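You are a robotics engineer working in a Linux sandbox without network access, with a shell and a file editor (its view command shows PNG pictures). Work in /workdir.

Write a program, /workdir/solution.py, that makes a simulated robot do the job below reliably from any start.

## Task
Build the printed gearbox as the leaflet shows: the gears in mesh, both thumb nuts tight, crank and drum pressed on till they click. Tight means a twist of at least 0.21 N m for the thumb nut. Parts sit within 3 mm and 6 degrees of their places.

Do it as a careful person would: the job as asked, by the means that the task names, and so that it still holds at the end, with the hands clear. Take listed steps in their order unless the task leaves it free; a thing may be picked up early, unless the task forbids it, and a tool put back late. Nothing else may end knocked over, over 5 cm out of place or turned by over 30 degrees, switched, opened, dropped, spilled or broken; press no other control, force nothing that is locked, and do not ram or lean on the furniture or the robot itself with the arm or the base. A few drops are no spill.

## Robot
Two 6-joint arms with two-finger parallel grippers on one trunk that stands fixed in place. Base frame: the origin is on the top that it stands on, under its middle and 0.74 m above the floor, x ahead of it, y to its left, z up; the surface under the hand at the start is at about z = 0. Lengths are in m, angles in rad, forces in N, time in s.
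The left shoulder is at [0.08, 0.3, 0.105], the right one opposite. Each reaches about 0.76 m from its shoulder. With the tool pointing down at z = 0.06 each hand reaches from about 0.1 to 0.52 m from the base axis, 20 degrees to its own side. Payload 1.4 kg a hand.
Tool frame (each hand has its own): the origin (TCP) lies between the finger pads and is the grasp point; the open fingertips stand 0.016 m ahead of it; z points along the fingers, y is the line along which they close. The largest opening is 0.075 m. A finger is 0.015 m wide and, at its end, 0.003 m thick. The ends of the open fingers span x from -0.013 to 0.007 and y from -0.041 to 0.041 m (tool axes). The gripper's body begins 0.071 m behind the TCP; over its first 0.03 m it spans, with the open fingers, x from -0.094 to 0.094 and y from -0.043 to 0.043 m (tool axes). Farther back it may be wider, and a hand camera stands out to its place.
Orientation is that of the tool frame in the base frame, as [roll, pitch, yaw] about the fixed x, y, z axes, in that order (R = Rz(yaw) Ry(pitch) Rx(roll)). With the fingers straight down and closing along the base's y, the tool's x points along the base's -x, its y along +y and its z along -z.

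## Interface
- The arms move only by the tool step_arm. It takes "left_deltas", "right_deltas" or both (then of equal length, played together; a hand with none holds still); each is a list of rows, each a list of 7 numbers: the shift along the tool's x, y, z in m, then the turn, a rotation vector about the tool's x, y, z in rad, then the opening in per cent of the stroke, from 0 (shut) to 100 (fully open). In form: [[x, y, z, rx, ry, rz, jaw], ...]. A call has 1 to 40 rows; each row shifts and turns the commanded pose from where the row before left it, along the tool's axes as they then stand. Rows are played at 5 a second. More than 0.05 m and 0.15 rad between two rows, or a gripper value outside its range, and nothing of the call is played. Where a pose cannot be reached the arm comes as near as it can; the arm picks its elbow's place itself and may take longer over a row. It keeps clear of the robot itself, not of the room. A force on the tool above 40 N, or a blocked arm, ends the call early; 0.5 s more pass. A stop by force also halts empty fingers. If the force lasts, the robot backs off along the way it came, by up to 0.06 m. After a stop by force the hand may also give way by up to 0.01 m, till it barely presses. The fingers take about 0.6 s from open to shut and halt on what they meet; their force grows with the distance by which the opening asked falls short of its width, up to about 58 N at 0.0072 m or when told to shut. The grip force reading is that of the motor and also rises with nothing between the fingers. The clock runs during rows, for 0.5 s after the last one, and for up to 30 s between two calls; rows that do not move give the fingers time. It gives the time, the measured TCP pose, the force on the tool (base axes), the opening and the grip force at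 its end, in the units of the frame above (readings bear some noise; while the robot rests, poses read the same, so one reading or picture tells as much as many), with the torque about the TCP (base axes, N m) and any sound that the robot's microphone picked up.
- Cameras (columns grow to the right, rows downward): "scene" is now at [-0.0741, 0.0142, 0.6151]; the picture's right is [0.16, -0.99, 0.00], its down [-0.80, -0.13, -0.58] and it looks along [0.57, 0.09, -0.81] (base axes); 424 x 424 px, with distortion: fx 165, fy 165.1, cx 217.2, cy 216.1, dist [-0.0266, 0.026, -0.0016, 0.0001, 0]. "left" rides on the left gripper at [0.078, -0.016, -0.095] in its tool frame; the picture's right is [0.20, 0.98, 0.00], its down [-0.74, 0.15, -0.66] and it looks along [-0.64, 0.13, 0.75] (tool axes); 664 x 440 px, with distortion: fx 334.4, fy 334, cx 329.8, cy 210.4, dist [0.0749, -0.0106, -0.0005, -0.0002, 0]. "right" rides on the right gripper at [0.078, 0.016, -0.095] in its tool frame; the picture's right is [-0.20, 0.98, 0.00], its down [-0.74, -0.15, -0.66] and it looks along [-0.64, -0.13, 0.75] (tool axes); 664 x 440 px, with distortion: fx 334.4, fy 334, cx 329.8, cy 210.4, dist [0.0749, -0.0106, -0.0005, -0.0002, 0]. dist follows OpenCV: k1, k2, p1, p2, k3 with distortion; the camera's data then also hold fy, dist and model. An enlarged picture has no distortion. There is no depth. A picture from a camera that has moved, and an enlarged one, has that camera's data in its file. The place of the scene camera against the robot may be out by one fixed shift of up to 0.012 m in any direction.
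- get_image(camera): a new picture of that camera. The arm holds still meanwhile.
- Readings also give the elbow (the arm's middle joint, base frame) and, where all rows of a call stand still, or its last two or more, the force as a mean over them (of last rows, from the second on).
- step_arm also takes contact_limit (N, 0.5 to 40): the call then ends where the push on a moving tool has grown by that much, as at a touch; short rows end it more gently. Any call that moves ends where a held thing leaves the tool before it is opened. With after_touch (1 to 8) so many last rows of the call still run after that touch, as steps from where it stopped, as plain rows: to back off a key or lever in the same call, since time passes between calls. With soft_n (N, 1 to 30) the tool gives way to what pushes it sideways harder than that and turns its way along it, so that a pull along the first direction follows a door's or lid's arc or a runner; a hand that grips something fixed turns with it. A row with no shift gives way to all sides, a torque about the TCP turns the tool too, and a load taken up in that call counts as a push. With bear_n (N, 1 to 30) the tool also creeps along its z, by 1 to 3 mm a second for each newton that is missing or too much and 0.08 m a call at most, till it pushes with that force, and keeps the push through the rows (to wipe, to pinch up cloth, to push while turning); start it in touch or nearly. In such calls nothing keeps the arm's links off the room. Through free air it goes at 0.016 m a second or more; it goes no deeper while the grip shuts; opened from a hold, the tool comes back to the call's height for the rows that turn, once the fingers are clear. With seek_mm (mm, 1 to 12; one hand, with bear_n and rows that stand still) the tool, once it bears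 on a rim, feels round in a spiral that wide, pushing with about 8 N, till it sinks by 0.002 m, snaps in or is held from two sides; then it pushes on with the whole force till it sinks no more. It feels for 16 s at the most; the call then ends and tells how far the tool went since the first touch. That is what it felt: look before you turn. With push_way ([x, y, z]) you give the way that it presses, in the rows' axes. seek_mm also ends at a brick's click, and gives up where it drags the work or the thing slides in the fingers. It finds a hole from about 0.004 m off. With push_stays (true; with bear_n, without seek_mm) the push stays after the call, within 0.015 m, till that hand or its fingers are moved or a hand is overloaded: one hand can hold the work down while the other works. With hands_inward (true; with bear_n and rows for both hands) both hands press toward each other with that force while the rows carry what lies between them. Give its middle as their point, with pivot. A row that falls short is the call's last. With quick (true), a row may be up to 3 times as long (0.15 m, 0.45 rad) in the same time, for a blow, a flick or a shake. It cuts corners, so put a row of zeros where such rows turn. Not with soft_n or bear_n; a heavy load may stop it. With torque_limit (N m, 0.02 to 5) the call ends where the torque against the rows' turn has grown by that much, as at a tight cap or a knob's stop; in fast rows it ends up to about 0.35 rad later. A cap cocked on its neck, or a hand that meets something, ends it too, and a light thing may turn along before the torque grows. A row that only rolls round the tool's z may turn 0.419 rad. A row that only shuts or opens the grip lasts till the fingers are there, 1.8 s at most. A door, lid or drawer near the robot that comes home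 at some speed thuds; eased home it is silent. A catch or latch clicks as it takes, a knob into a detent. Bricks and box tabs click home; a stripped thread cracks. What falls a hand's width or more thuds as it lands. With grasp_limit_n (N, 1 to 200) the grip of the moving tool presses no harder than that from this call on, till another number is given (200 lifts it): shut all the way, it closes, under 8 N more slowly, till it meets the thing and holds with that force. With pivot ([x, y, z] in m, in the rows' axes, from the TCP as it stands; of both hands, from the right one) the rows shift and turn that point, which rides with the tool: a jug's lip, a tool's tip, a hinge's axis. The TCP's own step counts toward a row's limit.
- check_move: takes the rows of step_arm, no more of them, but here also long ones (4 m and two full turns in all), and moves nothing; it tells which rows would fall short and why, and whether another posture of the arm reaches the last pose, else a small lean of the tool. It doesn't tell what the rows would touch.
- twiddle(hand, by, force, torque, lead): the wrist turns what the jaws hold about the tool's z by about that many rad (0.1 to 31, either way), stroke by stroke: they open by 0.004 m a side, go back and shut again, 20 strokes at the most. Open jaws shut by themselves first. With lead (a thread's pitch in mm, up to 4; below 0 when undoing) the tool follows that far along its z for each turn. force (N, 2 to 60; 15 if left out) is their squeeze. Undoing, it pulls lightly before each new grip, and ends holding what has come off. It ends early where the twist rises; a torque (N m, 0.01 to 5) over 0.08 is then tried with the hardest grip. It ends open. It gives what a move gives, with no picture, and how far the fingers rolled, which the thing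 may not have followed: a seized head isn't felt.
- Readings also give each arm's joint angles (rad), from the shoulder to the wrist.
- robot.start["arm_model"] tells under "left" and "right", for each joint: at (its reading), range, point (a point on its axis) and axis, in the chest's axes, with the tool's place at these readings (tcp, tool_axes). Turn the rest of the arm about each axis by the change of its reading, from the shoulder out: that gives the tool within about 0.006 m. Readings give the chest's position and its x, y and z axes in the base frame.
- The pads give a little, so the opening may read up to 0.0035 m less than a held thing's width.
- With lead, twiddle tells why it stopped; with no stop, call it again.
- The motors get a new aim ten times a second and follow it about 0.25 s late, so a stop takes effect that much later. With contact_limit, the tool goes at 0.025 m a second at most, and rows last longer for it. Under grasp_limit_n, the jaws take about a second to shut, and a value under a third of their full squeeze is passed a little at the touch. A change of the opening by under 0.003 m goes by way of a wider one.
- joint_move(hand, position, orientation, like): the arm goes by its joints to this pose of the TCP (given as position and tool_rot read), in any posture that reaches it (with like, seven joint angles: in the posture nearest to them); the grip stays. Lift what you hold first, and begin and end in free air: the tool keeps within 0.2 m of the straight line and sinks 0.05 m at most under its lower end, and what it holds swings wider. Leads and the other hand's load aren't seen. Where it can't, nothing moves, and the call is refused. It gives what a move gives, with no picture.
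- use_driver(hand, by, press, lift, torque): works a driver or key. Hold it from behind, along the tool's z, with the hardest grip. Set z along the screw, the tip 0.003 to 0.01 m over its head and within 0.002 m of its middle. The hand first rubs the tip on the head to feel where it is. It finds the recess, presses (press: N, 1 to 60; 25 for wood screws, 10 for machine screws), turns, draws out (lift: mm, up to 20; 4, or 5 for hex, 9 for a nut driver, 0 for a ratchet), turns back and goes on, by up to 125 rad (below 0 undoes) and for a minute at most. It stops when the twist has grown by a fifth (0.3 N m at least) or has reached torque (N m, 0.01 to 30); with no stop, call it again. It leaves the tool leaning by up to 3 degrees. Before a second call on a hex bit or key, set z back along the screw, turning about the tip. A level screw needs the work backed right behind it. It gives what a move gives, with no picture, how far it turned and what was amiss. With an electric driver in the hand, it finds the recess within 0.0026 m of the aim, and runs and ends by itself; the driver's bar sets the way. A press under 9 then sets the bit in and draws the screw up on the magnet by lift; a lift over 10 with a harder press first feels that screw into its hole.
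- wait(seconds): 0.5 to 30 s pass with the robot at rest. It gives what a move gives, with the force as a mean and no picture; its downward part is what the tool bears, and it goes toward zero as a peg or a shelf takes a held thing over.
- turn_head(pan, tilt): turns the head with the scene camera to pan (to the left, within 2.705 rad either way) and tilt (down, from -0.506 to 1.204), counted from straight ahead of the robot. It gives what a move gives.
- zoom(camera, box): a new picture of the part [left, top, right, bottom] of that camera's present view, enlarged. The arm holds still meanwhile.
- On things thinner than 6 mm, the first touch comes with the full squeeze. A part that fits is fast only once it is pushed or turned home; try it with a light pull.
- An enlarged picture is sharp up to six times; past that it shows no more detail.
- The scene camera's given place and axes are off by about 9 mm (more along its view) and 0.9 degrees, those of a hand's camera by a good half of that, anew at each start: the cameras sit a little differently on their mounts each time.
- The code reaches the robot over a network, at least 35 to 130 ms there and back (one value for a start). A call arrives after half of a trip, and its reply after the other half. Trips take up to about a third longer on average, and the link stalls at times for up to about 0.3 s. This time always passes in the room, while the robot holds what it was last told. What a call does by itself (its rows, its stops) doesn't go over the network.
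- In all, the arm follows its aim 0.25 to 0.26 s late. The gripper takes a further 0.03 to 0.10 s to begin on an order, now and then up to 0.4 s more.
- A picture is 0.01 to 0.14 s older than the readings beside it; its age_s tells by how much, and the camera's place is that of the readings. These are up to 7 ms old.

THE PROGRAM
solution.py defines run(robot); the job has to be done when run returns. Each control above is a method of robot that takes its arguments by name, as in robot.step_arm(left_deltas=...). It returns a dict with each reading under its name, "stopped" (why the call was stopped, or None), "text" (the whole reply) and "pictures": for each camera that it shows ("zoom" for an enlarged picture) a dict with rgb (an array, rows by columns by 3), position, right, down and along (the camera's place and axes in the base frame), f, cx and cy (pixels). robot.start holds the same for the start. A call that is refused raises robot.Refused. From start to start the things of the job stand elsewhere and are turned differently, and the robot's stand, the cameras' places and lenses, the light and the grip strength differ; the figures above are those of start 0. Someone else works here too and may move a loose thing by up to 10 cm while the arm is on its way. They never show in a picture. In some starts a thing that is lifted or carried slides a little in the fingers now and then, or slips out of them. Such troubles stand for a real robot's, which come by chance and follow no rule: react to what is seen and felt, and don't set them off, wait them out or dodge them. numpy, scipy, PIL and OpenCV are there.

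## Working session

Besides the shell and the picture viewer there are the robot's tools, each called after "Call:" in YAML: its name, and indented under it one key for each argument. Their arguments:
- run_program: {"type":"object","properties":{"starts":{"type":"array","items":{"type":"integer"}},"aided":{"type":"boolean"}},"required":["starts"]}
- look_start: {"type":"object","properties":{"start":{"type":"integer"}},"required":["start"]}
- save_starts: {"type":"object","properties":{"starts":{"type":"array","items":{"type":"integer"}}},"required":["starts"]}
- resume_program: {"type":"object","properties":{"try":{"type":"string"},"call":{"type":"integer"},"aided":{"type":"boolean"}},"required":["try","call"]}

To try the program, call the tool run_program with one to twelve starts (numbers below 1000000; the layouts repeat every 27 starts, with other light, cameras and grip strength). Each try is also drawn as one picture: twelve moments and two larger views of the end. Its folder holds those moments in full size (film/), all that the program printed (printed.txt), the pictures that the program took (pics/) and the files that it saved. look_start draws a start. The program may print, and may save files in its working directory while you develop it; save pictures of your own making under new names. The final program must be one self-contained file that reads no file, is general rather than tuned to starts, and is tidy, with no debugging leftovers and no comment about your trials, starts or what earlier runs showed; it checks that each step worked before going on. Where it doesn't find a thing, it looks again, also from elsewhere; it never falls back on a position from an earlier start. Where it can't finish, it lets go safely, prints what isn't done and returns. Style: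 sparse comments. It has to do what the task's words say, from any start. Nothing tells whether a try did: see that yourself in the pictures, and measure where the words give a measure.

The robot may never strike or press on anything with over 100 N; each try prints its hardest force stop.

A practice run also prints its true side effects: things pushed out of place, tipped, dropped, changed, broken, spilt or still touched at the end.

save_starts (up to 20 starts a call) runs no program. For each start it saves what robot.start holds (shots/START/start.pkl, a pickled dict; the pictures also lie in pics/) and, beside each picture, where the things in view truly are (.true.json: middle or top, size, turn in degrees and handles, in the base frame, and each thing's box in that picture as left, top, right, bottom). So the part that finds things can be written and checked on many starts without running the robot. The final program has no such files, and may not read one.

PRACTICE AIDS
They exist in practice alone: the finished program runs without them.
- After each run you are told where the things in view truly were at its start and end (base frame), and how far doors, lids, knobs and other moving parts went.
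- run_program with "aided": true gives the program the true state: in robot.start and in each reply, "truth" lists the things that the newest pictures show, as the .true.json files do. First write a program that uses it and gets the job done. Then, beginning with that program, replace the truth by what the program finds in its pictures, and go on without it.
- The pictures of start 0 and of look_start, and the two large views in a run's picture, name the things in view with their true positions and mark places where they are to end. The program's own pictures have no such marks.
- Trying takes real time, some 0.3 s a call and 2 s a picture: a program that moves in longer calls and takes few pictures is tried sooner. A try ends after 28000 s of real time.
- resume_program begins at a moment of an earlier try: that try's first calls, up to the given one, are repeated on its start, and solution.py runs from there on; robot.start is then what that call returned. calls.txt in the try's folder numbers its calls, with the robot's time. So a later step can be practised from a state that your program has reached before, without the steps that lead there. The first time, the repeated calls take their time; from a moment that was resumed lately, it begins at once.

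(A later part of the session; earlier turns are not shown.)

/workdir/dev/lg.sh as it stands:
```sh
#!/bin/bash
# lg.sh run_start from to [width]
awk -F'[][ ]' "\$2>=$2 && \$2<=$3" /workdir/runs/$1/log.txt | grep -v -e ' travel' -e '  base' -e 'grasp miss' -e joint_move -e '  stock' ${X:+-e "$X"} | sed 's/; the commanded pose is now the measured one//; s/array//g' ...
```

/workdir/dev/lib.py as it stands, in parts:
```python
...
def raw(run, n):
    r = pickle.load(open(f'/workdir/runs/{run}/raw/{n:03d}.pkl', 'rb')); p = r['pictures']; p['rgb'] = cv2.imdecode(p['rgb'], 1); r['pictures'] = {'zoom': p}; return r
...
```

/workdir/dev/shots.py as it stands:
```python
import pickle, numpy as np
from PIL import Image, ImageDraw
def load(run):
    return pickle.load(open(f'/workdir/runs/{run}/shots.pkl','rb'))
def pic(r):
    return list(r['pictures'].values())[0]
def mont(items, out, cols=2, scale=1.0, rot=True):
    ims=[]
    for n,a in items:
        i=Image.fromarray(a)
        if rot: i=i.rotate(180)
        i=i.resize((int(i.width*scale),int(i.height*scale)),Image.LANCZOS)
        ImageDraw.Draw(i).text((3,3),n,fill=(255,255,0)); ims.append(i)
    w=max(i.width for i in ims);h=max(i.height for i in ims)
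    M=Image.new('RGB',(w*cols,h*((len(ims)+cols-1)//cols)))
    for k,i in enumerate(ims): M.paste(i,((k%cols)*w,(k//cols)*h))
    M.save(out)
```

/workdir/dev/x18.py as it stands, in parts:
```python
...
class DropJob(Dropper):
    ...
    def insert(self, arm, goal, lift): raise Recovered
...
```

```bash
cd /workdir && echo ==63; grep "STEP\|TROUBLE\|DROPPED\|INSPECT\|search\|SET DOWN\|  any\|RECOV" runs/037_start63/log.txt | awk -F'[][ ]' '$2>=400' | cut -c1-170 | head -70
```

```text
==63
[403 584s] RECOVERED / mounted pillar
[403 584s] STEP pillar plain 1 left cost 1.29 tilt 0.00 (16, 17, 0.0) (392.6 208.1 0.0 yaw 0.4 lean 0.0)  
[413 598s] DROPPED pillar at (317.4 216.9 97.8 yaw 131.4 lean 179.3)
[415 600s] TROUBLE Dropped('the pillar slipped out of the fingers') 
[429 605s] INSPECT pillar [387. 217.  15.] truth [390. 220.   7.] err [-3. -3.  8.] yaw -148.0 tilt 90
[437 644s]   any pillar 0.98 [1.0, 1.0] (382.5 235.4 7.5 yaw 42.4 lean 90.6) rivals [(0.98, 90), (0.98, 90), (0.98, 89), (0.98, 89), (0.97, 88), (0.98, 90), (0.37, 71), (
[437 644s] STEP pillar plain 1 left cost 10.39 tilt 42.00 (16, 25, 0.0) (400.3 206.4 7.2 yaw -137.6 lean 89.4) ASTRAY 
[451 666s] SET DOWN pillar (296.6 386.5 1.7 yaw -72.2 lean 13.0) cost 6.71 tool tilt 35.82 will lie (295.0 390.0 0.0 yaw -72.0 lean 0.0)
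[458 684s] STEP pillar plain 1 left cost 1.60 tilt 8.00 (16, 17, 0.0) (245.5 -99.9 0.0 yaw 0.3 lean 0.0)  
[481 714s] RECOVERED / mounted pillar
[481 714s] STEP pillar plain 2 left cost 2.19 tilt 0.00 (16, 17, 0.0) (295.0 390.0 0.0 yaw -72.0 lean 0.0)  
[507 751s] RECOVERED / mounted pillar
[507 751s] STEP pillar threaded 2 right cost 11.43 tilt 48.00 (16, 17, 0.0) (532.2 -31.9 0.0 yaw 0.4 lean 0.0)  
[513 764s] TROUBLE Trouble('the pillar is not where it was') 
[527 800s] INSPECT pillar [531.2 -31.4  17. ] truth [260.  12.  29.] err [271.2 -43.4 -12. ] yaw -3.0 tilt 180
[535 838s]   any pillar 0.17 [0.36, 0.13] (550.3 -93.0 72.9 yaw 125.1 lean 77.8) rivals [(0.01, 82), (0.17, 77), (0.0, 99), (0.03, 90), (0.16, 90), (0.07, 96), (0.13, 82)
[535 838s] INSPECT pillar [296.4  -8.2  20. ] truth [260.  12.  29.] err [ 36.4 -20.2  -9. ] yaw -3.0 tilt 180
[545 859s]   any pillar 0.28 [0.47, 0.39] (326.3 31.7 32.9 yaw 176.3 lean 89.9) rivals [(0.22, 72), (0.28, 89), (0.16, 74), (0.09, 90), (0.19, 66), (0.1, 79), (0.15, 96),
[545 859s] INSPECT pillar [305.6  97.6  20. ] truth [260.  12.  29.] err [45.6 85.6 -9. ] yaw -3.0 tilt 180
[553 882s]   any pillar 0.33 [0.32, 0.39] (320.2 68.9 18.7 yaw 87.2 lean 87.8) rivals [(0.3, 89), (0.3, 88), (0.31, 77), (0.23, 60), (0.27, 74), (0.29, 76), (0.13, 57), (
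[553 882s] INSPECT pillar [309.2  16.9  20. ] truth [260.  12.  29.] err [49.2  4.9 -9. ] yaw -3.0 tilt 180
[563 910s]   any pillar 0.22 [0.48, 0.33] (325.1 52.7 37.7 yaw 61.5 lean 86.1) rivals [(0.22, 86), (0.08, 58), (0.19, 61), (0.06, 91), (0.08, 83), (0.11, 45), (0.2, 73), 
[563 910s] search for ['pillar']
[566 925s] INSPECT pillar [ 359.  -105.6   15. ] truth [260.  12.  29.] err [  99.  -117.6  -14. ] yaw -3.0 tilt 180
[574 938s]   any pillar 0.28 [0.31, 0.28] (372.6 -107.5 5.7 yaw -52.0 lean 88.7) rivals [(0.12, 1), (0.24, 86), (0.1, 45), (0.1, 73), (0.06, 13), (0.28, 88), (0.12, 74), 
[574 938s] INSPECT pillar [253.5  32.8  29. ] truth [260.  12.  29.] err [-6.5 20.8  0. ] yaw -3.0 tilt 180
[584 969s]   any pillar 0.41 [0.49, 0.42] (238.6 -5.2 9.5 yaw -120.8 lean 94.9) rivals [(0.33, 96), (0.36, 94), (0.21, 77), (0.37, 80), (0.31, 74), (0.27, 79), (0.27, 62)
[584 969s] INSPECT pillar [318.  107.5  15. ] truth [317. 216.  29.] err [   1.  -108.5  -14. ] yaw 150.0 tilt 0
[592 989s]   any pillar 0.22 [0.19, 0.31] (277.9 82.3 32.9 yaw 32.2 lean 46.3) rivals [(0.05, 32), (0.06, 41), (0.07, 75), (0.22, 46), (0.04, 15), (0.06, 9), (0.02, 27), 
[592 989s] INSPECT pillar [237.   61.7  15. ] truth [260.  12.  29.] err [-23.   49.7 -14. ] yaw -3.0 tilt 180
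[602 1021s]   any pillar 0.25 [0.35, 0.42] (240.5 52.5 38.5 yaw 162.1 lean 89.5) rivals [(0.25, 89), (0.14, 80), (0.23, 91), (0.07, 67), (0.15, 71), (0.2, 86), (0.17, 46)
[602 1021s] search for ['pillar']
[607 1042s] search for ['pillar']
[612 1053s] search for ['pillar']
[615 1061s] INSPECT pillar [  17.5 -202.7   15. ] truth [260.  12.  29.] err [-242.5 -214.7  -14. ] yaw -3.0 tilt 180
[623 1068s]   any pillar 0.59 [0.6, 0.64] (23.2 -231.0 22.7 yaw 10.7 lean 89.3) rivals [(0.45, 64), (0.59, 89), (0.55, 84), (0.25, 50), (0.5, 76), (0.17, 42), (0.34, 31),
[623 1068s] STEP pillar threaded 2 left cost 18.06 tilt 42.00 (16, 25, 0.0) (23.2 -231.0 22.7 yaw 10.7 lean 89.3) ASTRAY 
[626 1082s] TROUBLE NoWay('there is no free way') 
[626 1082s] STEP pillar threaded 2 left cost 22.06 tilt 42.00 (16, 25, 0.0) (23.2 -231.0 22.7 yaw 10.7 lean 89.3) ASTRAY 
[627 1082s] TROUBLE NoWay('there is no free way') 
[627 1082s] STEP pillar threaded 2 left cost 25.99 tilt 48.00 (16, 25, 0.0) (23.2 -231.0 22.7 yaw 10.7 lean 89.3) ASTRAY 
[629 1082s] TROUBLE NoWay('there is no free way') 
[629 1082s] STEP pillar threaded 2 left cost 29.40 tilt 42.00 (16, 25, 0.0) (23.2 -231.0 22.7 yaw 10.7 lean 89.3) ASTRAY 
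[630 1082s] TROUBLE NoWay('there is no free way') 
[630 1082s] STEP pillar threaded 2 left cost 33.06 tilt 48.00 (16, 17, 0.0) (23.2 -231.0 22.7 yaw 10.7 lean 89.3) ASTRAY 
[631 1082s] TROUBLE NoWay('there is no free way') 
[631 1082s] STEP pillar threaded 2 left cost 36.52 tilt 42.00 (16, 25, 0.0) (23.2 -231.0 22.7 yaw 10.7 lean 89.3) ASTRAY 
[632 1082s] TROUBLE NoWay('there is no free way') 
[632 1082s] STEP pillar threaded 2 left cost 40.18 tilt 48.00 (16, 17, 0.0) (23.2 -231.0 22.7 yaw 10.7 lean 89.3) ASTRAY 
[633 1082s] TROUBLE NoWay('there is no free way') 
[633 1082s] STEP pillar threaded 2 left cost 41.44 tilt 32.00 (16, 25, 0.0) (23.2 -231.0 22.7 yaw 10.7 lean 89.3) ASTRAY 
[634 1082s] TROUBLE NoWay('there is no free way') 
[634 1082s] STEP pillar threaded 2 left cost 45.17 tilt 48.00 (16, 25, 0.0) (23.2 -231.0 22.7 yaw 10.7 lean 89.3) ASTRAY 
[636 1082s] TROUBLE NoWay('there is no free way') 
[636 1082s] STEP pillar threaded 2 left cost 46.57 tilt 32.00 (16, 25, 0.0) (23.2 -231.0 22.7 yaw 10.7 lean 89.3) ASTRAY 
[637 1082s] TROUBLE NoWay('there is no free way') 
[637 1082s] STEP pillar threaded 2 left cost 50.02 tilt 48.00 (16, 17, 0.0) (23.2 -231.0 22.7 yaw 10.7 lean 89.3) ASTRAY 
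[638 1082s] TROUBLE NoWay('there is no free way') 
[638 1082s] STEP pillar threaded 2 left cost 51.65 tilt 32.00 (16, 25, 0.0) (23.2 -231.0 22.7 yaw 10.7 lean 89.3) ASTRAY 
[639 1082s] TROUBLE NoWay('there is no free way') 
[639 1082s] STEP pillar threaded 2 left cost 55.10 tilt 48.00 (16, 17, 0.0) (23.2 -231.0 22.7 yaw 10.7 lean 89.3) ASTRAY 
[640 1082s] TROUBLE NoWay('there is no free way') 
[640 1082s] STEP pillar threaded 2 left cost 56.72 tilt 32.00 (16, 25, 0.0) (23.2 -231.0 22.7 yaw 10.7 lean 89.3) ASTRAY 
[641 1082s] TROUBLE NoWay('there is no free way') 
[641 1082s] STEP pillar threaded 2 left cost 59.91 tilt 48.00 (16, 25, 0.0) (23.2 -231.0 22.7 yaw 10.7 lean 89.3) ASTRAY 
[643 1082s] TROUBLE NoWay('there is no free way') 
[643 1082s] STEP pillar threaded 2 left cost 61.85 tilt 32.00 (16, 25, 0.0) (23.2 -231.0 22.7 yaw 10.7 lean 89.3) ASTRAY 
[644 1082s] TROUBLE NoWay('there is no free way') 
[644 1082s] STEP pillar threaded 2 left cost 64.94 tilt 48.00 (16, 17, 0.0) (23.2 -231.0 22.7 yaw 10.7 lean 89.3) ASTRAY 
[645 1082s] TROUBLE NoWay('there is no free way') 
```

```bash
cd /workdir && grep -h "STEP input pinion\|SET DOWN" runs/030_start0/log.txt runs/036_start0/log.txt | cut -c1-170; echo ==63; grep "stock pillar" runs/037_start63/log.txt | cut -c1-150; dev/lg.sh 037_start63 507 514 200; echo ==66; grep "stock pillar\|search for" runs/037_start66/log.txt | cut -c1-150; echo ==70;  grep "STEP\|TROUBLE\|DROPPED\|INSPECT\|search\|SET DOWN\|  any\|RECOV\|sight short\|stock short" runs/037_start70/log.txt | awk '/short spacer B/{p=1} p' | cut -c1-170 | head -30
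```

```text
[84 138s] STEP input pinion A left cost 3.47 tilt -20.00 (150.5 333.9 0.0 yaw 16.9 lean 0.0)
[87 144s] STEP input pinion A left cost 3.55 tilt -20.00 (150.5 333.9 0.0 yaw 16.9 lean 0.0)
[88 144s] STEP input pinion A left cost 5.59 tilt -20.00 (150.5 333.9 0.0 yaw 16.9 lean 0.0)
[89 144s] STEP input pinion A left cost 5.73 tilt -20.00 (150.5 333.9 0.0 yaw 16.9 lean 0.0)
[90 144s] STEP input pinion A left cost 6.12 tilt -20.00 (150.5 333.9 0.0 yaw 16.9 lean 0.0)
[91 144s] STEP input pinion A left cost 7.93 tilt -20.00 (150.5 333.9 0.0 yaw 16.9 lean 0.0)
[92 144s] STEP input pinion A left cost 9.21 tilt -30.00 (150.5 333.9 0.0 yaw 16.9 lean 0.0)
[93 144s] STEP input pinion A left cost 9.84 tilt -20.00 (150.5 333.9 0.0 yaw 16.9 lean 0.0)
[94 144s] STEP input pinion A left cost 11.32 tilt -20.00 (150.5 333.9 0.0 yaw 16.9 lean 0.0)
[95 144s] STEP input pinion A left cost 12.17 tilt -20.00 (150.5 333.9 0.0 yaw 16.9 lean 0.0)
[96 144s] STEP input pinion A left cost 12.80 tilt -38.00 (150.5 333.9 0.0 yaw 16.9 lean 0.0)
[104 167s] SET DOWN input pinion (360.0 340.0 0.0 yaw -24.0 lean 0.0) cost 2.82
[111 181s] STEP input pinion A left cost 1.19 tilt 0.00 (360.0 340.0 0.0 yaw -24.0 lean 0.0)
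[81 160s] SET DOWN output gear (365.0 320.0 0.0 yaw -120.0 lean 0.0) cost 3.67 tool tilt 0.15 will lie (365.0 320.0 0.0 yaw -120.0 lean 0.0)
[104 192s] SET DOWN output gear (365.0 320.0 0.0 yaw -120.0 lean 0.0) cost 3.67 tool tilt 0.63 will lie (365.0 320.0 0.0 yaw -120.0 lean 0.0)
[161 288s] SET DOWN crank (176.3 79.9 4.9 yaw -48.7 lean 28.0) cost 9.62 tool tilt 36.50 will lie (181.9 84.0 0.0 yaw -48.0 lean 0.0)
[204 383s] SET DOWN crank (191.3 87.0 0.0 yaw -96.0 lean 0.0) cost 3.53 tool tilt 15.94 will lie (191.3 87.0 0.0 yaw -96.0 lean 0.0)
[269 522s] SET DOWN cover (155.0 -135.0 0.0 yaw -24.0 lean 0.0) cost 12.88 tool tilt 24.17 will lie (155.0 -135.0 0.0 yaw -24.0 lean 0.0)
[328 629s] SET DOWN thumb nut (225.0 5.0 0.0 yaw -120.0 lean 0.0) cost 2.88 tool tilt 24.22 will lie (225.0 5.0 0.0 yaw -120.0 lean 0.0)
[409 791s] SET DOWN pillar (155.0 5.0 0.0 yaw 24.0 lean 0.0) cost 3.41 tool tilt 0.25 will lie (155.0 5.0 0.0 yaw 24.0 lean 0.0)
[430 820s] SET DOWN pillar (155.0 5.0 0.0 yaw 24.0 lean 0.0) cost 3.40 tool tilt 6.86 will lie (155.0 5.0 0.0 yaw 24.0 lean 0.0)
[490 917s] SET DOWN long spacer (366.0 -313.6 2.6 yaw 95.5 lean 20.0) cost 7.00 tool tilt 32.47 will lie (365.0 -310.0 0.0 yaw 96.0 lean 0.0)
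[513 955s] SET DOWN long spacer (365.0 -310.0 0.0 yaw 72.0 lean 0.0) cost 2.62 tool tilt 8.38 will lie (365.0 -310.0 0.0 yaw 72.0 lean 0.0)
==63
[32 50s]   stock pillar 0.87 (392.6 208.1 0.0 yaw 0.4 lean 0.0) truth [391. 209.  17.] err [ 1.6 -0.9  0. ] yaw -166.0 tilt 0
[32 50s]   stock pillar 0.87 (532.2 -31.9 0.0 yaw 0.4 lean 0.0) truth [391. 209.  17.] err [ 141.2 -240.9    0. ] yaw -166.0 tilt 0
[32 50s]   stock pillar 0.68 (245.5 -99.9 0.0 yaw 0.3 lean 0.0) truth [243. -97.  17.] err [ 2.5 -2.9  0. ] yaw 173.0 tilt 0
[32 50s]   stock pillar 0.64 (96.5 71.5 0.0 yaw -0.6 lean 0.0) truth [95. 75. 17.] err [ 1.5 -3.5  0. ] yaw -168.0 tilt 0
[507 751s]   seated pillar share 0.53 n 63 off [ 0.3 -0.2 -1.9 -0.1 -0.9  1.7] yawsd 4.49 truth [260.  12.  29.] err [ 1.4 -2.3  0.4] yaw -3.0 tilt 180
[507 751s] RECOVERED / mounted pillar
[507 751s] STEP pillar threaded 2 right cost 11.43 tilt 48.00 (16, 17, 0.0) (532.2 -31.9 0.0 yaw 0.4 lean 0.0)  
[512 764s]   sight pillar score 0.49 share 0.36 moved [ -7.7 -33.5  -0.3] (524.6 -65.4 -0.3 yaw 2.8 lean 1.5) truth [260.  12.  29.] err [264.1 -77.4 -12.3] yaw -3.0 tilt 180
[513 764s] TROUBLE Trouble('the pillar is not where it was') 
==66
[32 56s]   stock pillar 0.76 (377.1 -218.1 0.0 yaw -1.1 lean 0.0) truth [ 387. -217.   17.] err [-9.9 -1.1  0. ] yaw 0.0 tilt 0
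[32 56s]   stock pillar 0.73 (251.6 -81.3 0.0 yaw -0.8 lean 0.0) truth [261. -79.  17.] err [-9.4 -2.3  0. ] yaw -87.0 tilt 0
[32 56s]   stock pillar 0.68 (216.8 -205.9 0.0 yaw -0.9 lean 0.0) truth [ 227. -204.   17.] err [-10.2  -1.9   0. ] yaw -35.0 tilt 0
[32 56s] search for ['pillar']
[35 88s] search for ['pillar']
[38 95s] search for ['pillar']
[43 105s] search for ['pillar']
[46 116s] search for ['pillar']
[50 127s] search for ['pillar']
[55 139s] search for ['pillar']
[58 149s] search for ['pillar']
[63 160s] search for ['pillar']
[66 168s] search for ['pillar']
==70
```

```bash
cd /workdir && cat dev/sn.py; ls runs/037_start63/ | head; ls runs/037_start63/snaps 2>/dev/null | awk -F_ '$1>=508 && $1<=536' ; cat dev/lib.py; cat dev/z_dev.py
```

```text
"""sn.py run cols scale pattern..."""
import sys,glob,cv2
sys.path.insert(0,'/workdir/dev')
from shots import mont
run=glob.glob('/workdir/runs/'+sys.argv[1])[0]; fs=[f for p in sys.argv[4:] for f in sorted(glob.glob(f'{run}/snap/{p}.jpg'))]
mont([(f.split('/')[-1][:-4],cv2.imread(f)[...,::-1].copy()) for f in fs],'/workdir/pics/a.png',int(sys.argv[2]),float(sys.argv[3])); print(len(fs))
calls.txt
film
film.png
keep
log.txt
pics
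printed.txt
raw
snap
solution.py
import os, glob
os.environ['OMP_NUM_THREADS']='1'; os.environ['OPENBLAS_NUM_THREADS']='1'
for _f in sorted(glob.glob('/workdir/src/[a-y]_*.py')): exec(compile(open(_f).read(), _f, 'exec'))
from shots import load, pic, mont
import pickle, time, sys
np.set_printoptions(precision=2, suppress=True, linewidth=200)
RUNS=['007_start1','007_start6','007_start8','008_start3','008_start12','008_start13','008_start16']
def show(view, fits, scale=1, crop=None, gamma=.7):
    im = cv2.resize((255*(view.rgb/255.)**gamma).astype(np.uint8), None, fx=scale, fy=scale, interpolation=cv2.INTER_CUBIC)
    b = cv2.resize(view.blind, im.shape[1::-1]) > 0; im[b] = im[b] * .7 + np.array([50, 0, 0])
    allp=[]
    for f in fits:
        if not hasattr(f, 'X'): continue
        P = view.pixel(apply(f.T, f.X)); allp.append(P)
        for p, m, w, c in zip(P, f.miss, f.weight, f.colour):
            col = (255, 0, 0) if abs(m) > 1.2 or w < .2 else (0, 255, 255) if c >= 0 else (255, 255, 0)
            x, y = np.round((p + .5) * scale - .5).astype(int); im[max(y,0):y + 2, max(x,0):x + 2] = col
    if crop and allp:
        P = np.vstack(allp) * scale; c = (P.min(0) + P.max(0)) / 2
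        im = cv2.getRectSubPix(im, (crop, crop), (float(int(c[0])), float(int(c[1]))))
    return im
def undist(p):
    if 'dist' not in p: return p
    K=np.array([[p['f'],0,p['cx']],[0,p['fy'],p['cy']],[0,0,1]]);K2=K.copy();K2[1,1]=p['f']
    q={k:v for k,v in p.items() if k!='dist'}; q['rgb']=cv2.undistort(p['rgb'],K,np.array(p['dist'],float),None,K2); return q
def raw(run, n):
    r = pickle.load(open(f'/workdir/runs/{run}/raw/{n:03d}.pkl', 'rb')); p = r['pictures']; p['rgb'] = cv2.imdecode(p['rgb'], 1); r['pictures'] = {'zoom': p}; return r
def load_job(run, call=None):
    class R: start=pickle.load(open('/workdir/shots/0/start.pkl','rb'))
    class U(pickle.Unpickler):
        def persistent_load(s, k): return R if k == 'spy' else globals().get(k, Job)
    fs=sorted(glob.glob(f'/workdir/runs/{run}/keep/*_job.pkl')); ns=[int(f.split('/')[-1][:3]) for f in fs]
    k=max([i for i,n in enumerate(ns) if call is None or n<=call] or [0])
    return U(open(fs[k],'rb')).load()
def hand_view(job, run, n, name):
    p=raw(run,n)['pictures']['zoom']; arm=job.arms[name=='right']
    q=arm.chain.solve(camera_of(p)@inv(arm.mount)); arm.angles=q; arm.slack=0*q; v=View(p,np.float32(arm.table)); v.camera=arm.camera
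    return arm,v
def log(*a): pass
def snap(*a): pass
def truth(*a): return ''
def pz(T): return '(%.1f %.1f %.1f yaw %.1f lean %.1f)' % (*T[:3, 3], yaw_of(T) / DEG, lean_of(T) / DEG)
DEV={}
import time, pickle, os, sys, traceback
np.set_printoptions(precision=1, suppress=True, linewidth=220)
LOG = open('log.txt', 'w')
DEV = dict(t=0., calls=0, pics=0, truth=[], start=time.time())
def log(*a):
    print('[%d %.0fs]' % (DEV['calls'], DEV['t']), *['%.2f' % x if isinstance(x, (float, np.floating)) else x for x in a], file=LOG, flush=True)
def keep(name, obj):
    os.makedirs('keep', exist_ok=True)
    pickle.dump(obj, open('keep/%03d_%s.pkl' % (DEV['calls'], name), 'wb'))
def pz(T):
    return '(%.1f %.1f %.1f yaw %.1f lean %.1f)' % (*T[:3, 3], yaw_of(T) / DEG, lean_of(T) / DEG)
def show(view, fits, scale=1, crop=None, gamma=.7):
    im = cv2.resize((255*(view.rgb/255.)**gamma).astype(np.uint8), None, fx=scale, fy=scale, interpolation=cv2.INTER_CUBIC)
    b = cv2.resize(view.blind, im.shape[1::-1]) > 0; im[b] = im[b] * .7 + np.array([50, 0, 0])
    for f in fits:
        if not hasattr(f, 'X'): continue
        P = view.project(apply(f.M, f.X)) if hasattr(f, 'M') else view.pixel(apply(f.T, f.X))
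        for p, m, w, c in zip(P, f.miss, f.weight, f.colour):
            col = (255, 0, 0) if abs(m) > 1.2 or w < .2 else (0, 255, 255) if c >= 0 else (255, 255, 0)
            x, y = np.round((p + .5) * scale - .5).astype(int); im[max(y,0):max(y + 2, 0), max(x,0):max(x + 2, 0)] = col
    return im
def snap(name, view, *fits):
    os.makedirs('snap', exist_ok=True)
    cv2.imwrite('snap/%03d_%s.jpg' % (DEV['calls'], name.replace(' ', '_')), show(view, [f for f in fits if f is not None])[..., ::-1], [1, 90])
class Spy:
    def __init__(s, robot):
        s.robot, s.start, s.Refused = robot, robot.start, robot.Refused
        DEV['truth'] = robot.start.get('truth', [])
    def __getattr__(s, name):
        def call(**kw):
            r = getattr(s.robot, name)(**kw)
            DEV['calls'] += 1; DEV['t'] = r.get('t', DEV['t']); DEV['reply'] = r
            if r.get('truth'): DEV['truth'] = r['truth']
            if r.get('pictures'):
                os.makedirs('raw', exist_ok=True)
                p = dict(list(r['pictures'].values())[0]); p['rgb'] = cv2.imencode('.png', p['rgb'])[1]
                pickle.dump({**r, 'pictures': p}, open('raw/%03d.pkl' % DEV['calls'], 'wb'))
            extra = [l for l in r['text'].split('\n') if l and not l.startswith(('stopped in', 't:', 'left_', 'right_', 'chest', 'head', 'left joints allow', 'right joints allow', 'stops so far'))]
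            if name not in ('zoom', 'check_move') and (extra or r.get('stopped')):
                log('   <', name, {k: v for k, v in kw.items() if 'deltas' not in k}, r.get('stopped'), ' / '.join(extra)[:600])
            return r
        return call
def truth(kind, near=None):
    name = {'base': 'gearbox base', 'cover': 'gearbox cover'}.get(kind, kind)
    c = [t for t in DEV['truth'] if t['name'] == name]
    if not c: return 'no truth'
    t = min(c, key=lambda t: 0 if near is None else np.linalg.norm(np.array(t['centre']) * 1e3 - near))
    d = np.array(t['centre']) * 1e3
    return 'truth %s%s yaw %s tilt %s' % (d, '' if near is None else ' err %s' % (near - d), t.get('yaw'), t.get('tilt'))

class JobPickler(pickle.Pickler):
    def persistent_id(s, o):
        if isinstance(o, Spy): return 'spy'
        if isinstance(o, type) and globals().get(o.__name__) is o and o.__module__ == __name__: return o.__name__
def keep_job(job, name='job'):
    os.makedirs('keep', exist_ok=True)
    for c in [job.head, *job.arms]:
        c.lens = {k: (np.broadcast_to(np.uint8(0), v.shape) if k == 'rgb' else v) for k, v in c.lens.items()}
    JobPickler(open('keep/%03d_%s.pkl' % (DEV['calls'], name), 'wb')).dump(job)
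def load_job(spy, run, call, name='job'):
    import glob
    class U(pickle.Unpickler):
        def persistent_load(s, k): return spy if k == 'spy' else globals()[k]
    DEV['calls'] = call
    return U(open(glob.glob('/workdir/runs/%s/keep/%03d_%s.pkl' % (run, call, name))[0], 'rb')).load()
```

```bash
cd /workdir && cat src/b_vision.py src/f_room.py
```

```text
# The log chroma (R/G, B/G) of each material against that of the table.
HUES = {'grey': (-.11, .21), 'yellow': (.10, -.93), 'brass': (.15, -.58), 'orange': (.58, -.60),
        'green': (-.75, -.30), 'blue': (-.52, .73)}
COLOURS = ['table', 'white', 'black', *HUES]


def ramp(x, low, high):
    return np.clip((x - low) / (high - low), 0, 1)


def sample(image, P):
    P = P.astype(np.float32)
    return cv2.remap(image, P[..., 0], P[..., 1], cv2.INTER_LINEAR, borderMode=cv2.BORDER_REPLICATE)


def camera_of(picture):
    axes = np.array([picture['right'], picture['down'], picture['along']]).T
    return pose(np.array(picture['position']) * 1e3, Rotation.from_matrix(axes).as_matrix())


def log_colours(rgb):
    log = np.log(cv2.GaussianBlur(rgb.astype(np.float32), (0, 0), 1) + 4)
    return log[..., [0, 2]] - log[..., 1:2], log.mean(2)


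def table_chroma(picture):
    """The colour that the table has for this camera."""
    X = apply(inv(camera_of(picture)), box(np.arange(120, 480, 5), np.arange(-380, 400, 5), [0]))
    P = X[:, :2] / np.maximum(X[:, 2:], 5) * picture['f'] + (picture['cx'], picture['cy'])
    chroma = sample(log_colours(picture['rgb'])[0], P[None, ((P > 0) & (P < picture['rgb'].shape[1::-1])).all(1)])[0]
    greyness = chroma @ HUES['grey']
    mode = np.median(chroma[greyness < np.median(greyness)], 0)
    for width in (.1, .06, .04):
        near = np.linalg.norm(chroma - mode, axis=1) < width
        mode = chroma[near].mean(0) if near.any() else mode
    return mode


class View:
    """An undistorted picture, the pose of its camera, and the pixels that are of no use."""

    def __init__(self, picture, table):
        self.rgb, self.f, self.centre = picture['rgb'], picture['f'], np.array([picture['cx'], picture['cy']])
        self.camera, self.size = camera_of(picture), np.array(self.rgb.shape[1::-1])
        self.sharp = cv2.GaussianBlur(self.rgb.astype(np.float32), (0, 0), .6)
        chroma, level = log_colours(self.rgb)
        few = chroma[::5, ::5].reshape(-1, 2)
        for _ in range(2):
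            near = np.linalg.norm(few - table, axis=1) < .05
            table = few[near].mean(0) if near.mean() > .08 else table
        self.chroma, self.maps = chroma - table, {}
        self.table = table  #DEV
        weight = self.colour('table')
        mean = float((weight * level).sum() / weight.sum()) if weight.mean() > .02 else 4.5
        for blur in (14, 4):
            small = [cv2.GaussianBlur(cv2.resize(a, None, fx=.125, fy=.125, interpolation=cv2.INTER_AREA), (0, 0), blur)
                     for a in (weight * level, weight)]
            self.level = level - cv2.resize((small[0] + .02 * mean) / (small[1] + .02), tuple(map(int, self.size)))
            weight = weight * (self.level > -.45)
        self.blind = np.zeros(self.rgb.shape[:2], np.uint8)

    def colour(self, name):
        """How well each pixel matches a material, from 0 to 1."""
        if name not in self.maps:
            if name == 'table':
                p = ramp(np.linalg.norm(self.chroma, axis=2), .16, .09)
            elif name == 'white':
                along = self.chroma @ unit(np.float32(HUES['grey']))
                p = ramp(along, .05, .12) * ramp(np.linalg.norm(self.chroma - np.float32(HUES['grey']), axis=2), .3, .22) * ramp(self.level, -.9, -.6)
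            elif name == 'black':
                p = ramp(np.linalg.norm(self.chroma - np.float32(HUES['grey']) * .7, axis=2), .45, .3) * ramp(self.level - .2 * (1 - self.colour('table')), -.45, -.75)
            else:
                hue = np.float32(HUES[name])
                along = self.chroma @ unit(hue)
                across = np.abs(self.chroma @ unit(hue[::-1] * np.float32([1, -1])))
                size = np.linalg.norm(hue)
                p = ramp(along, .3 * size, .65 * size) * ramp(across - .3 * along, .12, .04)
                if name == 'grey':
                    p = p * ramp(along, .6, .45)
            self.maps[name] = p.astype(np.float32)
        return self.maps[name]

    def edges(self, width):
        """For eight directions, how surely an edge lies across it within so many pixels."""
        if width not in self.maps:
            smooth = cv2.GaussianBlur(self.sharp, (0, 0), .5 + width / 5)
            gx, gy = (cv2.Sobel(smooth, cv2.CV_32F, *order) for order in ((1, 0), (0, 1)))
            slopes = [np.linalg.norm(gx * np.cos(a) + gy * np.sin(a), axis=2) for a in np.arange(8, dtype=np.float32) * np.pi / 8]
            gain = (1 + width / 3) / (smooth.mean(2) + 20)
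            self.maps[width] = [cv2.dilate(np.tanh(np.maximum(slopes[k] - 1.5 * slopes[k - 4], 0) * gain), np.ones((width, width))) for k in range(8)]
        return self.maps[width]

    def project(self, X):
        return X[..., :2] / np.maximum(X[..., 2:], 5) * self.f + self.centre

    def pixel(self, X):
        return self.project(apply(inv(self.camera), X))

    def scale(self, X):
        """Pixels to the mm at a point."""
        return self.f / max(apply(inv(self.camera), X)[2], 50)

    def ground(self, P, z=0.):
        """Where the rays through the pixels P meet the height z."""
        rays = np.concatenate([(P - self.centre) / self.f, np.ones_like(P[..., :1])], -1) @ self.camera[:3, :3].T
        return self.camera[:3, 3] + rays * (z - self.camera[2, 3]) / np.minimum(rays[..., 2:], -1e-3)

    def paint(self, mask, hulls, T, value=1):
        M = inv(self.camera) @ T
        for vertices in hulls:
            X = apply(M, vertices)
            if X[:, 2].max() > 20:
                P = np.round(np.clip(self.project(X), -2e4, 2e4) * 16).astype(np.int32)
                cv2.fillConvexPoly(mask, cv2.convexHull(P), value, shift=4)
        return mask

    def hide(self, hulls, T, margin):
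        """Marks what stands in the way as blind, with a margin in pixels."""
        mask = self.paint(np.zeros_like(self.blind), hulls, T)
        self.blind |= cv2.distanceTransform(1 - mask, cv2.DIST_L2, 3) <= margin

    def fork(self, blind=1):
        view = copy(self)
        view.blind = blind * self.blind
        return view

    def hide_balls(self, centres, radii):
        for X, r in zip(apply(inv(self.camera), centres), radii):
            if X[2] > r:
                cv2.circle(self.blind, np.round(self.project(X)).astype(int).tolist(), int(r * self.f * np.linalg.norm(X) / X[2] ** 2), 1, -1)

    def usable(self, P, border=3):
        inside = ((P > border) & (P < self.size - 1 - border)).all(-1)
        x, y = np.moveaxis(np.clip(np.round(P), 0, self.size - 1).astype(int), -1, 0)
        return inside & (self.blind[y, x] == 0)


class Shape:
    """Convex solids (vertices, colour, whether their creases show; None for one that only hides others)
    and flat outlines (points, colour within)."""

    def __init__(self, solids, outlines=()):
        self.solids, self.outlines = list(solids), list(outlines)
        self.hulls = [np.array(s[0], float) for s in self.solids]
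        self.colours = np.array([COLOURS.index(s[1]) if s[1] else -1 for s in self.solids])
        edges, planes = [], []
        for vertices, colour, (_, _, creases) in zip(self.hulls, self.colours, self.solids):
            hull = ConvexHull(vertices)
            planes.append(hull.equations[np.unique(hull.equations.round(3), axis=0, return_index=True)[1]])
            i, k = np.nonzero(hull.neighbors > np.arange(len(hull.neighbors))[:, None])
            n1, n2 = hull.equations[i, :3], hull.equations[hull.neighbors[i, k], :3]
            a, b = vertices[hull.simplices[i, (k + 1) % 3]], vertices[hull.simplices[i, (k + 2) % 3]]
            bend = (n1 * n2).sum(1)
            edges.append(np.c_[a, b, n1, n2, bool(creases) & (bend < .5), np.full(len(a), colour), np.zeros(len(a))][(bend < .99999) & (creases is not None)])
        for points, colour in self.outlines:
            a = np.array(points, float)
            b = np.roll(a, -1, 0)
            out = unit(np.cross(b - a, UP))
            edges.append(np.c_[a, b, np.where(a[:, 2:] > 0, UP, -UP), out, np.zeros(len(a)), np.full(len(a), COLOURS.index(colour) if colour else -1), np.ones(len(a))])
        self.edges = np.vstack(edges)
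        self.planes, self.first = np.vstack(planes).astype(np.float32), np.cumsum([0] + [len(p) for p in planes[:-1]])
        self.vertices = np.vstack(self.hulls)
        self.middle = (self.vertices.min(0) + self.vertices.max(0)) / 2
        self.radius = np.linalg.norm(self.vertices - self.middle, axis=1).max()
        ways = np.array([(np.cos(a), np.sin(a), z) for a in np.arange(12) * np.pi / 6 for z in (-2, 2)])
        self.outermost = self.vertices[np.unique((self.vertices @ ways.T).argmax(0))]

    def crossing(self, X, eye, shrink):
        """Where each ray from the eye (0) through X (1) enters each solid; infinite for a miss."""
        start = (self.planes[:, :3] @ eye + self.planes[:, 3] + shrink).astype(np.float32)
        slope = (X - eye).astype(np.float32) @ self.planes[:, :3].T
        t = -start / np.where(np.abs(slope) < 1e-9, 1e-9, slope)
        enter = np.maximum.reduceat(np.where(slope < 0, t, -np.inf), self.first, axis=1)
        leave = np.minimum.reduceat(np.where(slope < 0, np.inf, t), self.first, axis=1)
        return np.where(enter < leave, enter, np.inf)

    def marks(self, view, T, spacing):
        """Points on the visible edges, their outward normals across the line of sight, and the colour
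        within wherever the edge parts it from another one (else -1)."""
        M = inv(view.camera) @ T
        eye, e = inv(M)[:3, 3], self.edges
        front = [((eye - e[:, :3]) * e[:, k:k + 3]).sum(1) > 0 for k in (6, 9)]
        rim = np.where(e[:, 14] > 0, front[0], front[0] != front[1])
        keep = rim | (front[0] & front[1] & (e[:, 12] > 0))
        e, rim = e[keep], rim[keep]
        ends = [apply(M, e[:, k:k + 3]) for k in (0, 3)]
        depth = np.maximum(np.maximum(ends[0][:, 2], ends[1][:, 2]), 60)
        length = np.linalg.norm(np.cross(e[:, 3:6] - e[:, :3], unit(e[:, :3] - eye)), axis=1) * view.f / depth
        run = np.r_[0, np.cumsum(length)]
        at = np.interp(np.arange(spacing / 2, run[-1], spacing), run, np.arange(len(run)))
        i = at.astype(int)
        e, rim = e[i], rim[i]
        X = e[:, :3] + (e[:, 3:6] - e[:, :3]) * (at - i)[:, None]
        keep = view.usable(view.project(apply(M, X))) & (apply(M, X)[:, 2] > 30)
        e, rim, X = e[keep], rim[keep], X[keep]
        N = unit(np.cross(e[:, 3:6] - e[:, :3], X - eye))
        N *= np.where((N * (e[:, 9:12] + e[:, 6:9] * (1 - e[:, 14:]))).sum(1) < 0, -1, 1)[:, None]
        keep = self.crossing(X + .1 * N, eye, .08).min(1, initial=np.inf) > 1
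        e, rim, X, N = e[keep], rim[keep], X[keep], N[keep]
        behind = self.crossing(X + .7 * N, eye, 0)
        same = np.isfinite(behind).any(1) & (self.colours[behind.argmin(1)] == e[:, 13])
        return X, N, np.where(rim & (~same | (e[:, 14] > 0)), e[:, 13], -1).astype(int)


def find_edges(view, P, n, colour, reach, by_colour):
    """Looks along the normals n from the pixels P for the best edge; gives its offset and its weight."""
    step = max(.5, reach / 16)
    lag = 2 if by_colour else 1
    pad = 6
    k = step * np.arange(-np.ceil(reach / step) - pad, np.ceil(reach / step) + pad + 1)
    Q = P[:, None] + n[:, None] * k[:, None]
    side = n[:, None, ::-1] * [1, -1] * 1.5
    strip = (sample(view.sharp, Q) + sample(view.sharp, Q + side) + sample(view.sharp, Q - side)) / 3
    ahead = lambda a, d: a[:, pad + d:a.shape[1] - pad + d]
    change = ahead(strip, lag) - ahead(strip, -lag)
    grey = change.mean(2, keepdims=True)
    strength = np.sqrt(grey[..., 0] ** 2 + 1.5 * ((change - grey) ** 2).sum(2))
    light = (ahead(strip, 4) + ahead(strip, -4)).mean(2) / 2 + 20
    score = np.tanh(strength / light / .25)
    for c in set(colour) - {-1}:
        p = sample(view.colour(COLOURS[c]), Q[colour == c])
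        drop = np.clip((ahead(p, -6) + ahead(p, -3) - ahead(p, 3) - ahead(p, 6)) / 2, 0, 1)
        score[colour == c] = drop * (.3 + score[colour == c]) if by_colour else (.25 + drop) * score[colour == c] * 1.5
    if by_colour:
        score[colour < 0] = 0
    k = k[pad:-pad]
    rank = score * (1 + 1e-3 * strength) * np.exp(-.5 * (k / (.8 * reach)) ** 2) * ahead(view.usable(Q), 0)
    if not by_colour:
        rank[:, 1:-1] *= (strength[:, 1:-1] >= strength[:, :-2]) & (strength[:, 1:-1] >= strength[:, 2:])
    j, i = 1 + rank[:, 1:-1].argmax(1), np.arange(len(P))
    a, b, c = (strength[i, j + d] for d in (-1, 0, 1))
    offset = k[j] + step * np.clip(.5 * (a - c) / np.minimum(a - 2 * b + c, -1e-6), -.5, .5)
    return offset, np.minimum(2 * score[i, j], 1) * (rank[i, j] > 0)


class Fit:
    """The pose of a shape in a view, found from a guess by its edges.

    The guess is trusted to sigma: turns about the shape's x, y, z (degrees), then shifts along them.
    reach is how far off, in pixels, the guess may lie."""

    def __init__(self, view, shape, guess, sigma, reach, start=None, spacing=5):
        self.T, self.cover = guess if start is None else start, np.eye(6) * 1e6
        self.share = self.count = self.merit = self.support = 0.
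        prior = np.diag(1 / (np.array(sigma) * np.repeat([DEG, 1], 3)) ** 2)
        reaches = [r for r in reach * .62 ** np.arange(12) if r > 3.5] + [3.5, 3, 2.5]
        made = np.inf
        for reach in reaches:
            if reach < made * .45 or reach == 3:
                X, N, colour = shape.marks(view, self.T, spacing * (2 if reach > 8 else 1))
                made = reach
            if len(X) < 12:
                self.share = 0.
                return
            M = inv(view.camera) @ self.T
            P = view.project(apply(M, X))
            n = unit(view.project(apply(M, X + .1 * N)) - P)
            offset, weight = find_edges(view, P, n, colour, reach, reach > 8 and colour.max() >= 0)
            Q = P + n * offset[:, None]
            for scale in np.array([.6, .35, .2, .2]) * reach:
                M = inv(view.camera) @ self.T
                Y = apply(M, X)
                miss = ((Q - view.project(Y)) * n).sum(1)
                push = (np.c_[n, -(n * Y[:, :2]).sum(1) / Y[:, 2]] * view.f / Y[:, 2:]) @ M[:3, :3]
                J = np.c_[np.cross(X, push), push]
                w = weight / (1 + (miss / scale) ** 2) ** 2 / scale ** 2 * min(.5, 40 / len(X))
                H = J.T @ (J * w[:, None]) + prior
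                d = np.linalg.solve(H, J.T @ (w * miss) + prior @ twist(inv(self.T) @ guess))
                self.T = self.T @ untwist(d)
        good = weight * (np.abs(miss) < 1.2)
        outer = colour >= 0 if (colour >= 0).sum() > 10 else colour < 99
        self.share, self.count, self.merit, self.cover = good[outer].mean(), good.sum(), (good - .35).sum(), np.linalg.inv(H)
        borne, offered = (J.T @ (J * w[:, None]) for w in (good, np.ones(len(J))))
        self.support = eigh(borne + 20 * prior, offered + 40 * prior, eigvals_only=True)[0]
        self.X, self.miss, self.weight, self.colour, self.Q, self.n, self.M = X, miss, weight, colour, Q, n, inv(view.camera) @ self.T  #DEV


def match(view, shape, T, colour, radius):
    """Slides the silhouette at T over the picture by up to radius pixels; gives the scores and their pixels."""
    P = view.pixel(apply(T, shape.vertices))
    span = np.ptp(P, axis=0)
    zoom = min(1., 36 / span.min(), 160 / span.max())
    rim = int(np.clip(.16 * span.min() * zoom, 2, 6))
    corner, play = P.min(0) - (rim + 1) / zoom, int(radius * zoom) + 1
    size = (span * zoom + 2 * rim + 4).astype(int)

    def stencil(hulls):
        mask = np.zeros(size[::-1], np.uint8)
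        for hull in hulls:
            cv2.fillConvexPoly(mask, cv2.convexHull(np.round((view.pixel(apply(T, hull)) - corner) * zoom * 16).astype(np.int32)), 1, shift=4)
        return mask

    def contrast(image, inner, outer):
        warp = lambda a: cv2.warpAffine(a, np.c_[np.eye(2) * zoom, play - corner * zoom], tuple(map(int, size + 2 * play)))
        seen = warp(1 - view.blind.astype(np.float32))
        image = warp(cv2.blur(image, (int(1 / zoom) | 1,) * 2)) * seen
        mean = lambda a, mask: cv2.matchTemplate(a, (mask / max(mask.sum(), 1)).astype(np.float32), cv2.TM_CCORR)
        return np.subtract(*[mean(image, mask) / np.maximum(mean(seen, mask), .6) for mask in (inner, outer)])

    mask = stencil(shape.hulls)
    scores = contrast(view.colour(colour), mask, cv2.dilate(mask, cv2.getStructuringElement(cv2.MORPH_ELLIPSE, (2 * rim + 1,) * 2)) - mask)
    if colour == 'white' and T[2, 2] > .9:
        # A white tube hardly stands out from the table, but its bore does from its top.
        bore = shape.outlines[0][0]
        face, hole = stencil([bore * (1.5, 1.5, 1)]) - stencil([bore]), stencil([bore * (.7, .7, 1)])
        scores = np.sqrt(np.clip(scores, 0, 1) * np.clip(contrast(view.level, face, hole) / .55, 0, 1))
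    shift = (np.stack(np.meshgrid(*[np.arange(2 * play + 1)] * 2), -1) - play) / zoom
    return scores, view.pixel(apply(T, shape.middle)) + shift


def match_edges(view, shape, T, colour, radius):
    """As match, for a thing that has the colour of what lies behind it."""
    scale, play = view.scale(T[:3, 3]), int(radius) + 1
    X, N, _ = shape.marks(view.fork(0), T, 1.5 * scale)
    P = view.pixel(apply(T, X))
    n = view.pixel(apply(T, X + .1 * N)) - P
    maps, window = view.edges(int(2 * scale) | 1), lambda image, p: cv2.getRectSubPix(image, (2 * play + 1,) * 2, tuple(map(float, p)), patchType=cv2.CV_32F)
    found, seen, clear = *np.zeros((2, 2 * play + 1, 2 * play + 1)), np.pad(1 - view.blind[1:-1, 1:-1], 1)
    for p, k in zip(P, np.round(np.arctan2(n[:, 1], n[:, 0]) * 8 / np.pi).astype(int) % 8):
        usable = window(clear, p)
        found, seen = found + usable * window(maps[k], p), seen + usable
    middle = view.pixel(apply(T, shape.middle))
    scores = found / np.maximum(seen, max(.8 * len(P), 60)) * window(cv2.blur(view.colour(colour), (int(8 * scale) | 1,) * 2), middle)
    return scores, middle + np.stack(np.meshgrid(*[np.arange(-play, play + 1)] * 2), -1)


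# Upright cylinders around each part: offset along its x, radius, height.
COLUMNS = {'pillar': [(0, 8, 34)], 'long spacer': [(0, 8, 22)], 'short spacer': [(0, 8, 11)], 'thumb nut': [(0, 14, 14)],
           'winding drum': [(0, 20, 18)], 'crank': [(0, 11, 12), (16, 7, 8), (28, 7, 30)],
           'input pinion': [(0, 15, 10), (0, 8, 44.5), (0, 4.8, 56)], 'double gear': [(0, 27.4, 10), (0, 15, 22)],
           'output gear': [(0, 27.4, 10), (0, 8, 22.2), (0, 4.8, 34)]}


def block(T, half_x, half_y, radius, top, bottom=-1e3, slope=0.):
    """An obstacle: a rounded box that may lean toward its x."""
    return (*T[:2, 3], yaw_of(T), half_x, half_y, radius, top, bottom, slope)


# The camera mast and the arms' feet, with the room that the robot keeps from them.
BODY = [block(flat(28, 0), 0, 0, 27, 700, slope=-.425), block(flat(15, 0), 0, 0, 44, 19),
        *[block(flat(60, y), 34, 97, 0, 57) for y in (-300, 300)]]
BODY_HULLS = [np.vstack([circle(22, 0, 28), circle(22, 350, -120)]), rod(42, 0, 15, x=15),
              *[hull for y in (-300, 300) for hull in (rod(50, 0, 140, x=60, y=y), box((26, 94), (y - 97, y + 97), (0, 15)))]]


def blocks_of(kind, T, margin=0.):
    highest = apply(T, SHAPES[kind].vertices)[:, 2].max()
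    if kind == 'base':
        return [block(T, 125, 45, margin, 12)] + [block(T @ flat(*SPOTS[k]), 0, 0, 4 + margin, TOPS[k]) for k in SPOTS]
    if kind == 'cover':
        return [block(T, 118, 28, margin, highest)]
    if lean_of(T) > 7 * DEG:
        return [block(pose(middle_of(kind, T)), 0, 0, SHAPES[kind].radius + margin, highest)]
    return [block(T @ flat(x, 0), 0, 0, r + margin, T[2, 3] + top) for x, r, top in COLUMNS[kind]]


def clearance(blocks, centres, radii):
    """The least distance from the blocks of each set of balls."""
    blocks, flock = np.array(blocks, np.float32), centres.reshape(-1, 3)
    low, high = flock.min(0), flock.max(0)
    apart = np.linalg.norm(blocks[:, :2] - np.clip(blocks[:, :2], low[:2], high[:2]), axis=1) - blocks[:, 3:6].sum(1)
    x, y, yaw, half_x, half_y, radius, top, bottom, slope = blocks[(apart < 90) & (blocks[:, 6] > low[2] - 90)].T
    X, Y, Z = np.moveaxis(centres.astype(np.float32), -1, 0)[..., None]
    u, v = (X - x) * np.cos(yaw) + (Y - y) * np.sin(yaw) - slope * Z, (Y - y) * np.cos(yaw) - (X - x) * np.sin(yaw)
    side = np.hypot(np.maximum(np.abs(u) - half_x, 0), np.maximum(np.abs(v) - half_y, 0)) - radius
    above = np.maximum(Z - top, bottom - Z)
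    distance = np.where((side > 0) & (above > 0), np.hypot(side, above), np.maximum(side, above))
    return (distance.min(-1, initial=90) - radii).min(-1)


def edge_line(along, out):
    """The line out = a + b * along that most of the points lie on, and which of them do."""
    slopes = np.linspace(-.2, .2, 81)
    offsets = out - slopes[:, None] * along
    votes = (np.abs(offsets[:, :, None] - offsets[:, None]) < 4).sum(2) - 20 * np.abs(slopes)[:, None]
    k, i = np.unravel_index(votes.argmax(), votes.shape)
    on = np.abs(offsets[k] - offsets[k, i]) < 7
    return np.median(offsets[k, on]), slopes[k], on


class Room:
    """The table as the scene camera shows it, the walls, and the leaflet that leans at the back."""
    CELL, CORNER = 4., np.array([-160., -520.])

    def __init__(self, views):
        xs, ys = (self.CORNER[k] + self.CELL * np.arange(n) for k, n in enumerate((280, 340)))
        grid = np.stack([*np.meshgrid(xs, ys, indexing='ij'), np.zeros((len(xs), len(ys)))], -1)
        bare, self.seen = np.zeros((2, *grid.shape[:2]), bool)
        for view in sorted(views, key=lambda v: v.f):
            P = view.pixel(grid)
            bare = np.where(view.usable(P), sample(view.colour('table'), P) > .5, bare)
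            self.seen |= view.usable(P)
        bare = cv2.morphologyEx(bare.astype(np.uint8), cv2.MORPH_OPEN, np.ones((3, 3)))
        labels = cv2.connectedComponents(bare, connectivity=4)[1]
        sizes = np.bincount(labels.ravel(), bare.ravel())
        self.bare = (sizes > .15 * sizes.max())[labels]

        rows = (xs > 100) & self.bare.any(1)
        a, b, _ = edge_line(xs[rows], np.where(self.bare, ys, -1e3).max(1)[rows] + self.CELL / 2)
        self.walls = [block(flat(0, a, 0, np.arctan(b)) @ flat(0, 500), 2e3, 500, 5, 2e3)]
        columns = (ys > -330) & (ys < a + b * 500 - 15) & self.bare.any(0)
        ys, depth = ys[columns], np.where(self.bare.T, xs, -1e3).max(1)[columns] + self.CELL / 2
        far = depth > np.percentile(depth, 92) - 40
        a, b, _ = edge_line(ys[far], depth[far])
        self.walls.append(block(flat(a, 0, 0, -np.arctan(b)) @ flat(500, 0), 500, 2e3, 5, 2e3))
        near = depth < a + b * ys - 40
        if near.sum() > 25:
            a, b, on = edge_line(ys[near], depth[near])
            foot = max(np.split(ys[near][on], np.nonzero(np.diff(ys[near][on]) > 80)[0] + 1), key=len)
            self.walls.append(block(flat(a, 0, 0, -np.arctan(b)) @ flat(100, foot[0] + 215), 100, 225, 5, 280, slope=.42))

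    def allowed(self, points):
        """Which of the points lie where a part could."""
        inside = clearance(self.walls, points[:, None] * (1, 1, 0), 0) > 0 if len(points) else True
        return inside & (points[:, 0] > -110) & (points[:, 1] > -380) & (np.hypot(points[:, 0] - 20, points[:, 1]) > 45)

    def cell(self, points):
        return tuple(np.moveaxis(np.clip(np.round((points[..., :2] - self.CORNER) / self.CELL), 0, np.array(self.bare.shape) - 1).astype(int), -1, 0))

    def cells(self, step):
        """Points all over the table."""
        points = box(*[self.CORNER[k] + np.arange(0, self.bare.shape[k] * self.CELL, step) for k in (0, 1)], [0])
        return points[self.allowed(points)]

    def discount(self, points):
        """Counts the small spots at these points as bare table."""
        _, labels, stats, _ = cv2.connectedComponentsWithStats(1 - self.bare.astype(np.uint8))
        spots = labels[self.cell(points)]
        self.bare |= np.isin(labels, spots[stats[spots, 4] * self.CELL ** 2 < 3e4])

    def space(self, points):
        """How much bare table there is around each point."""
        return cv2.distanceTransform(self.bare.astype(np.uint8), cv2.DIST_L2, 3)[self.cell(points)] * self.CELL
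```

```bash
cd /workdir && ls runs/037_start63/snap | awk -F_ '$1>=508 && $1<=536' | tr '\n' ' '; cat > dev/rw.py <<'E'
"""rw.py run cols scale n... -> pics/a.png of raw pictures"""
import sys; sys.path.insert(0,'/workdir/dev')
from lib import *
run=sys.argv[1]; ims=[(n,raw(run,int(n))['pictures']['zoom']['rgb']) for n in sys.argv[4:]]
mont(ims,'/workdir/pics/a.png',int(sys.argv[2]),float(sys.argv[3]))
E
ls runs/037_start63/raw | awk -F. '$1>=508 && $1<=536' | tr '\n' ' '; python3 dev/rw.py 037_start63 2 0.8 512 513 531 535
```

```text
512_pillar.jpg 530_wide_pillar.jpg 534_wide_pillar.jpg 535_any0_pillar.jpg 535_any1_pillar.jpg 512.pkl 513.pkl 518.pkl 519.pkl 520.pkl 521.pkl 522.pkl 523.pkl 524.pkl 525.pkl 526.pkl 527.pkl 530.pkl 531.pkl 534.pkl 535.pkl 
```

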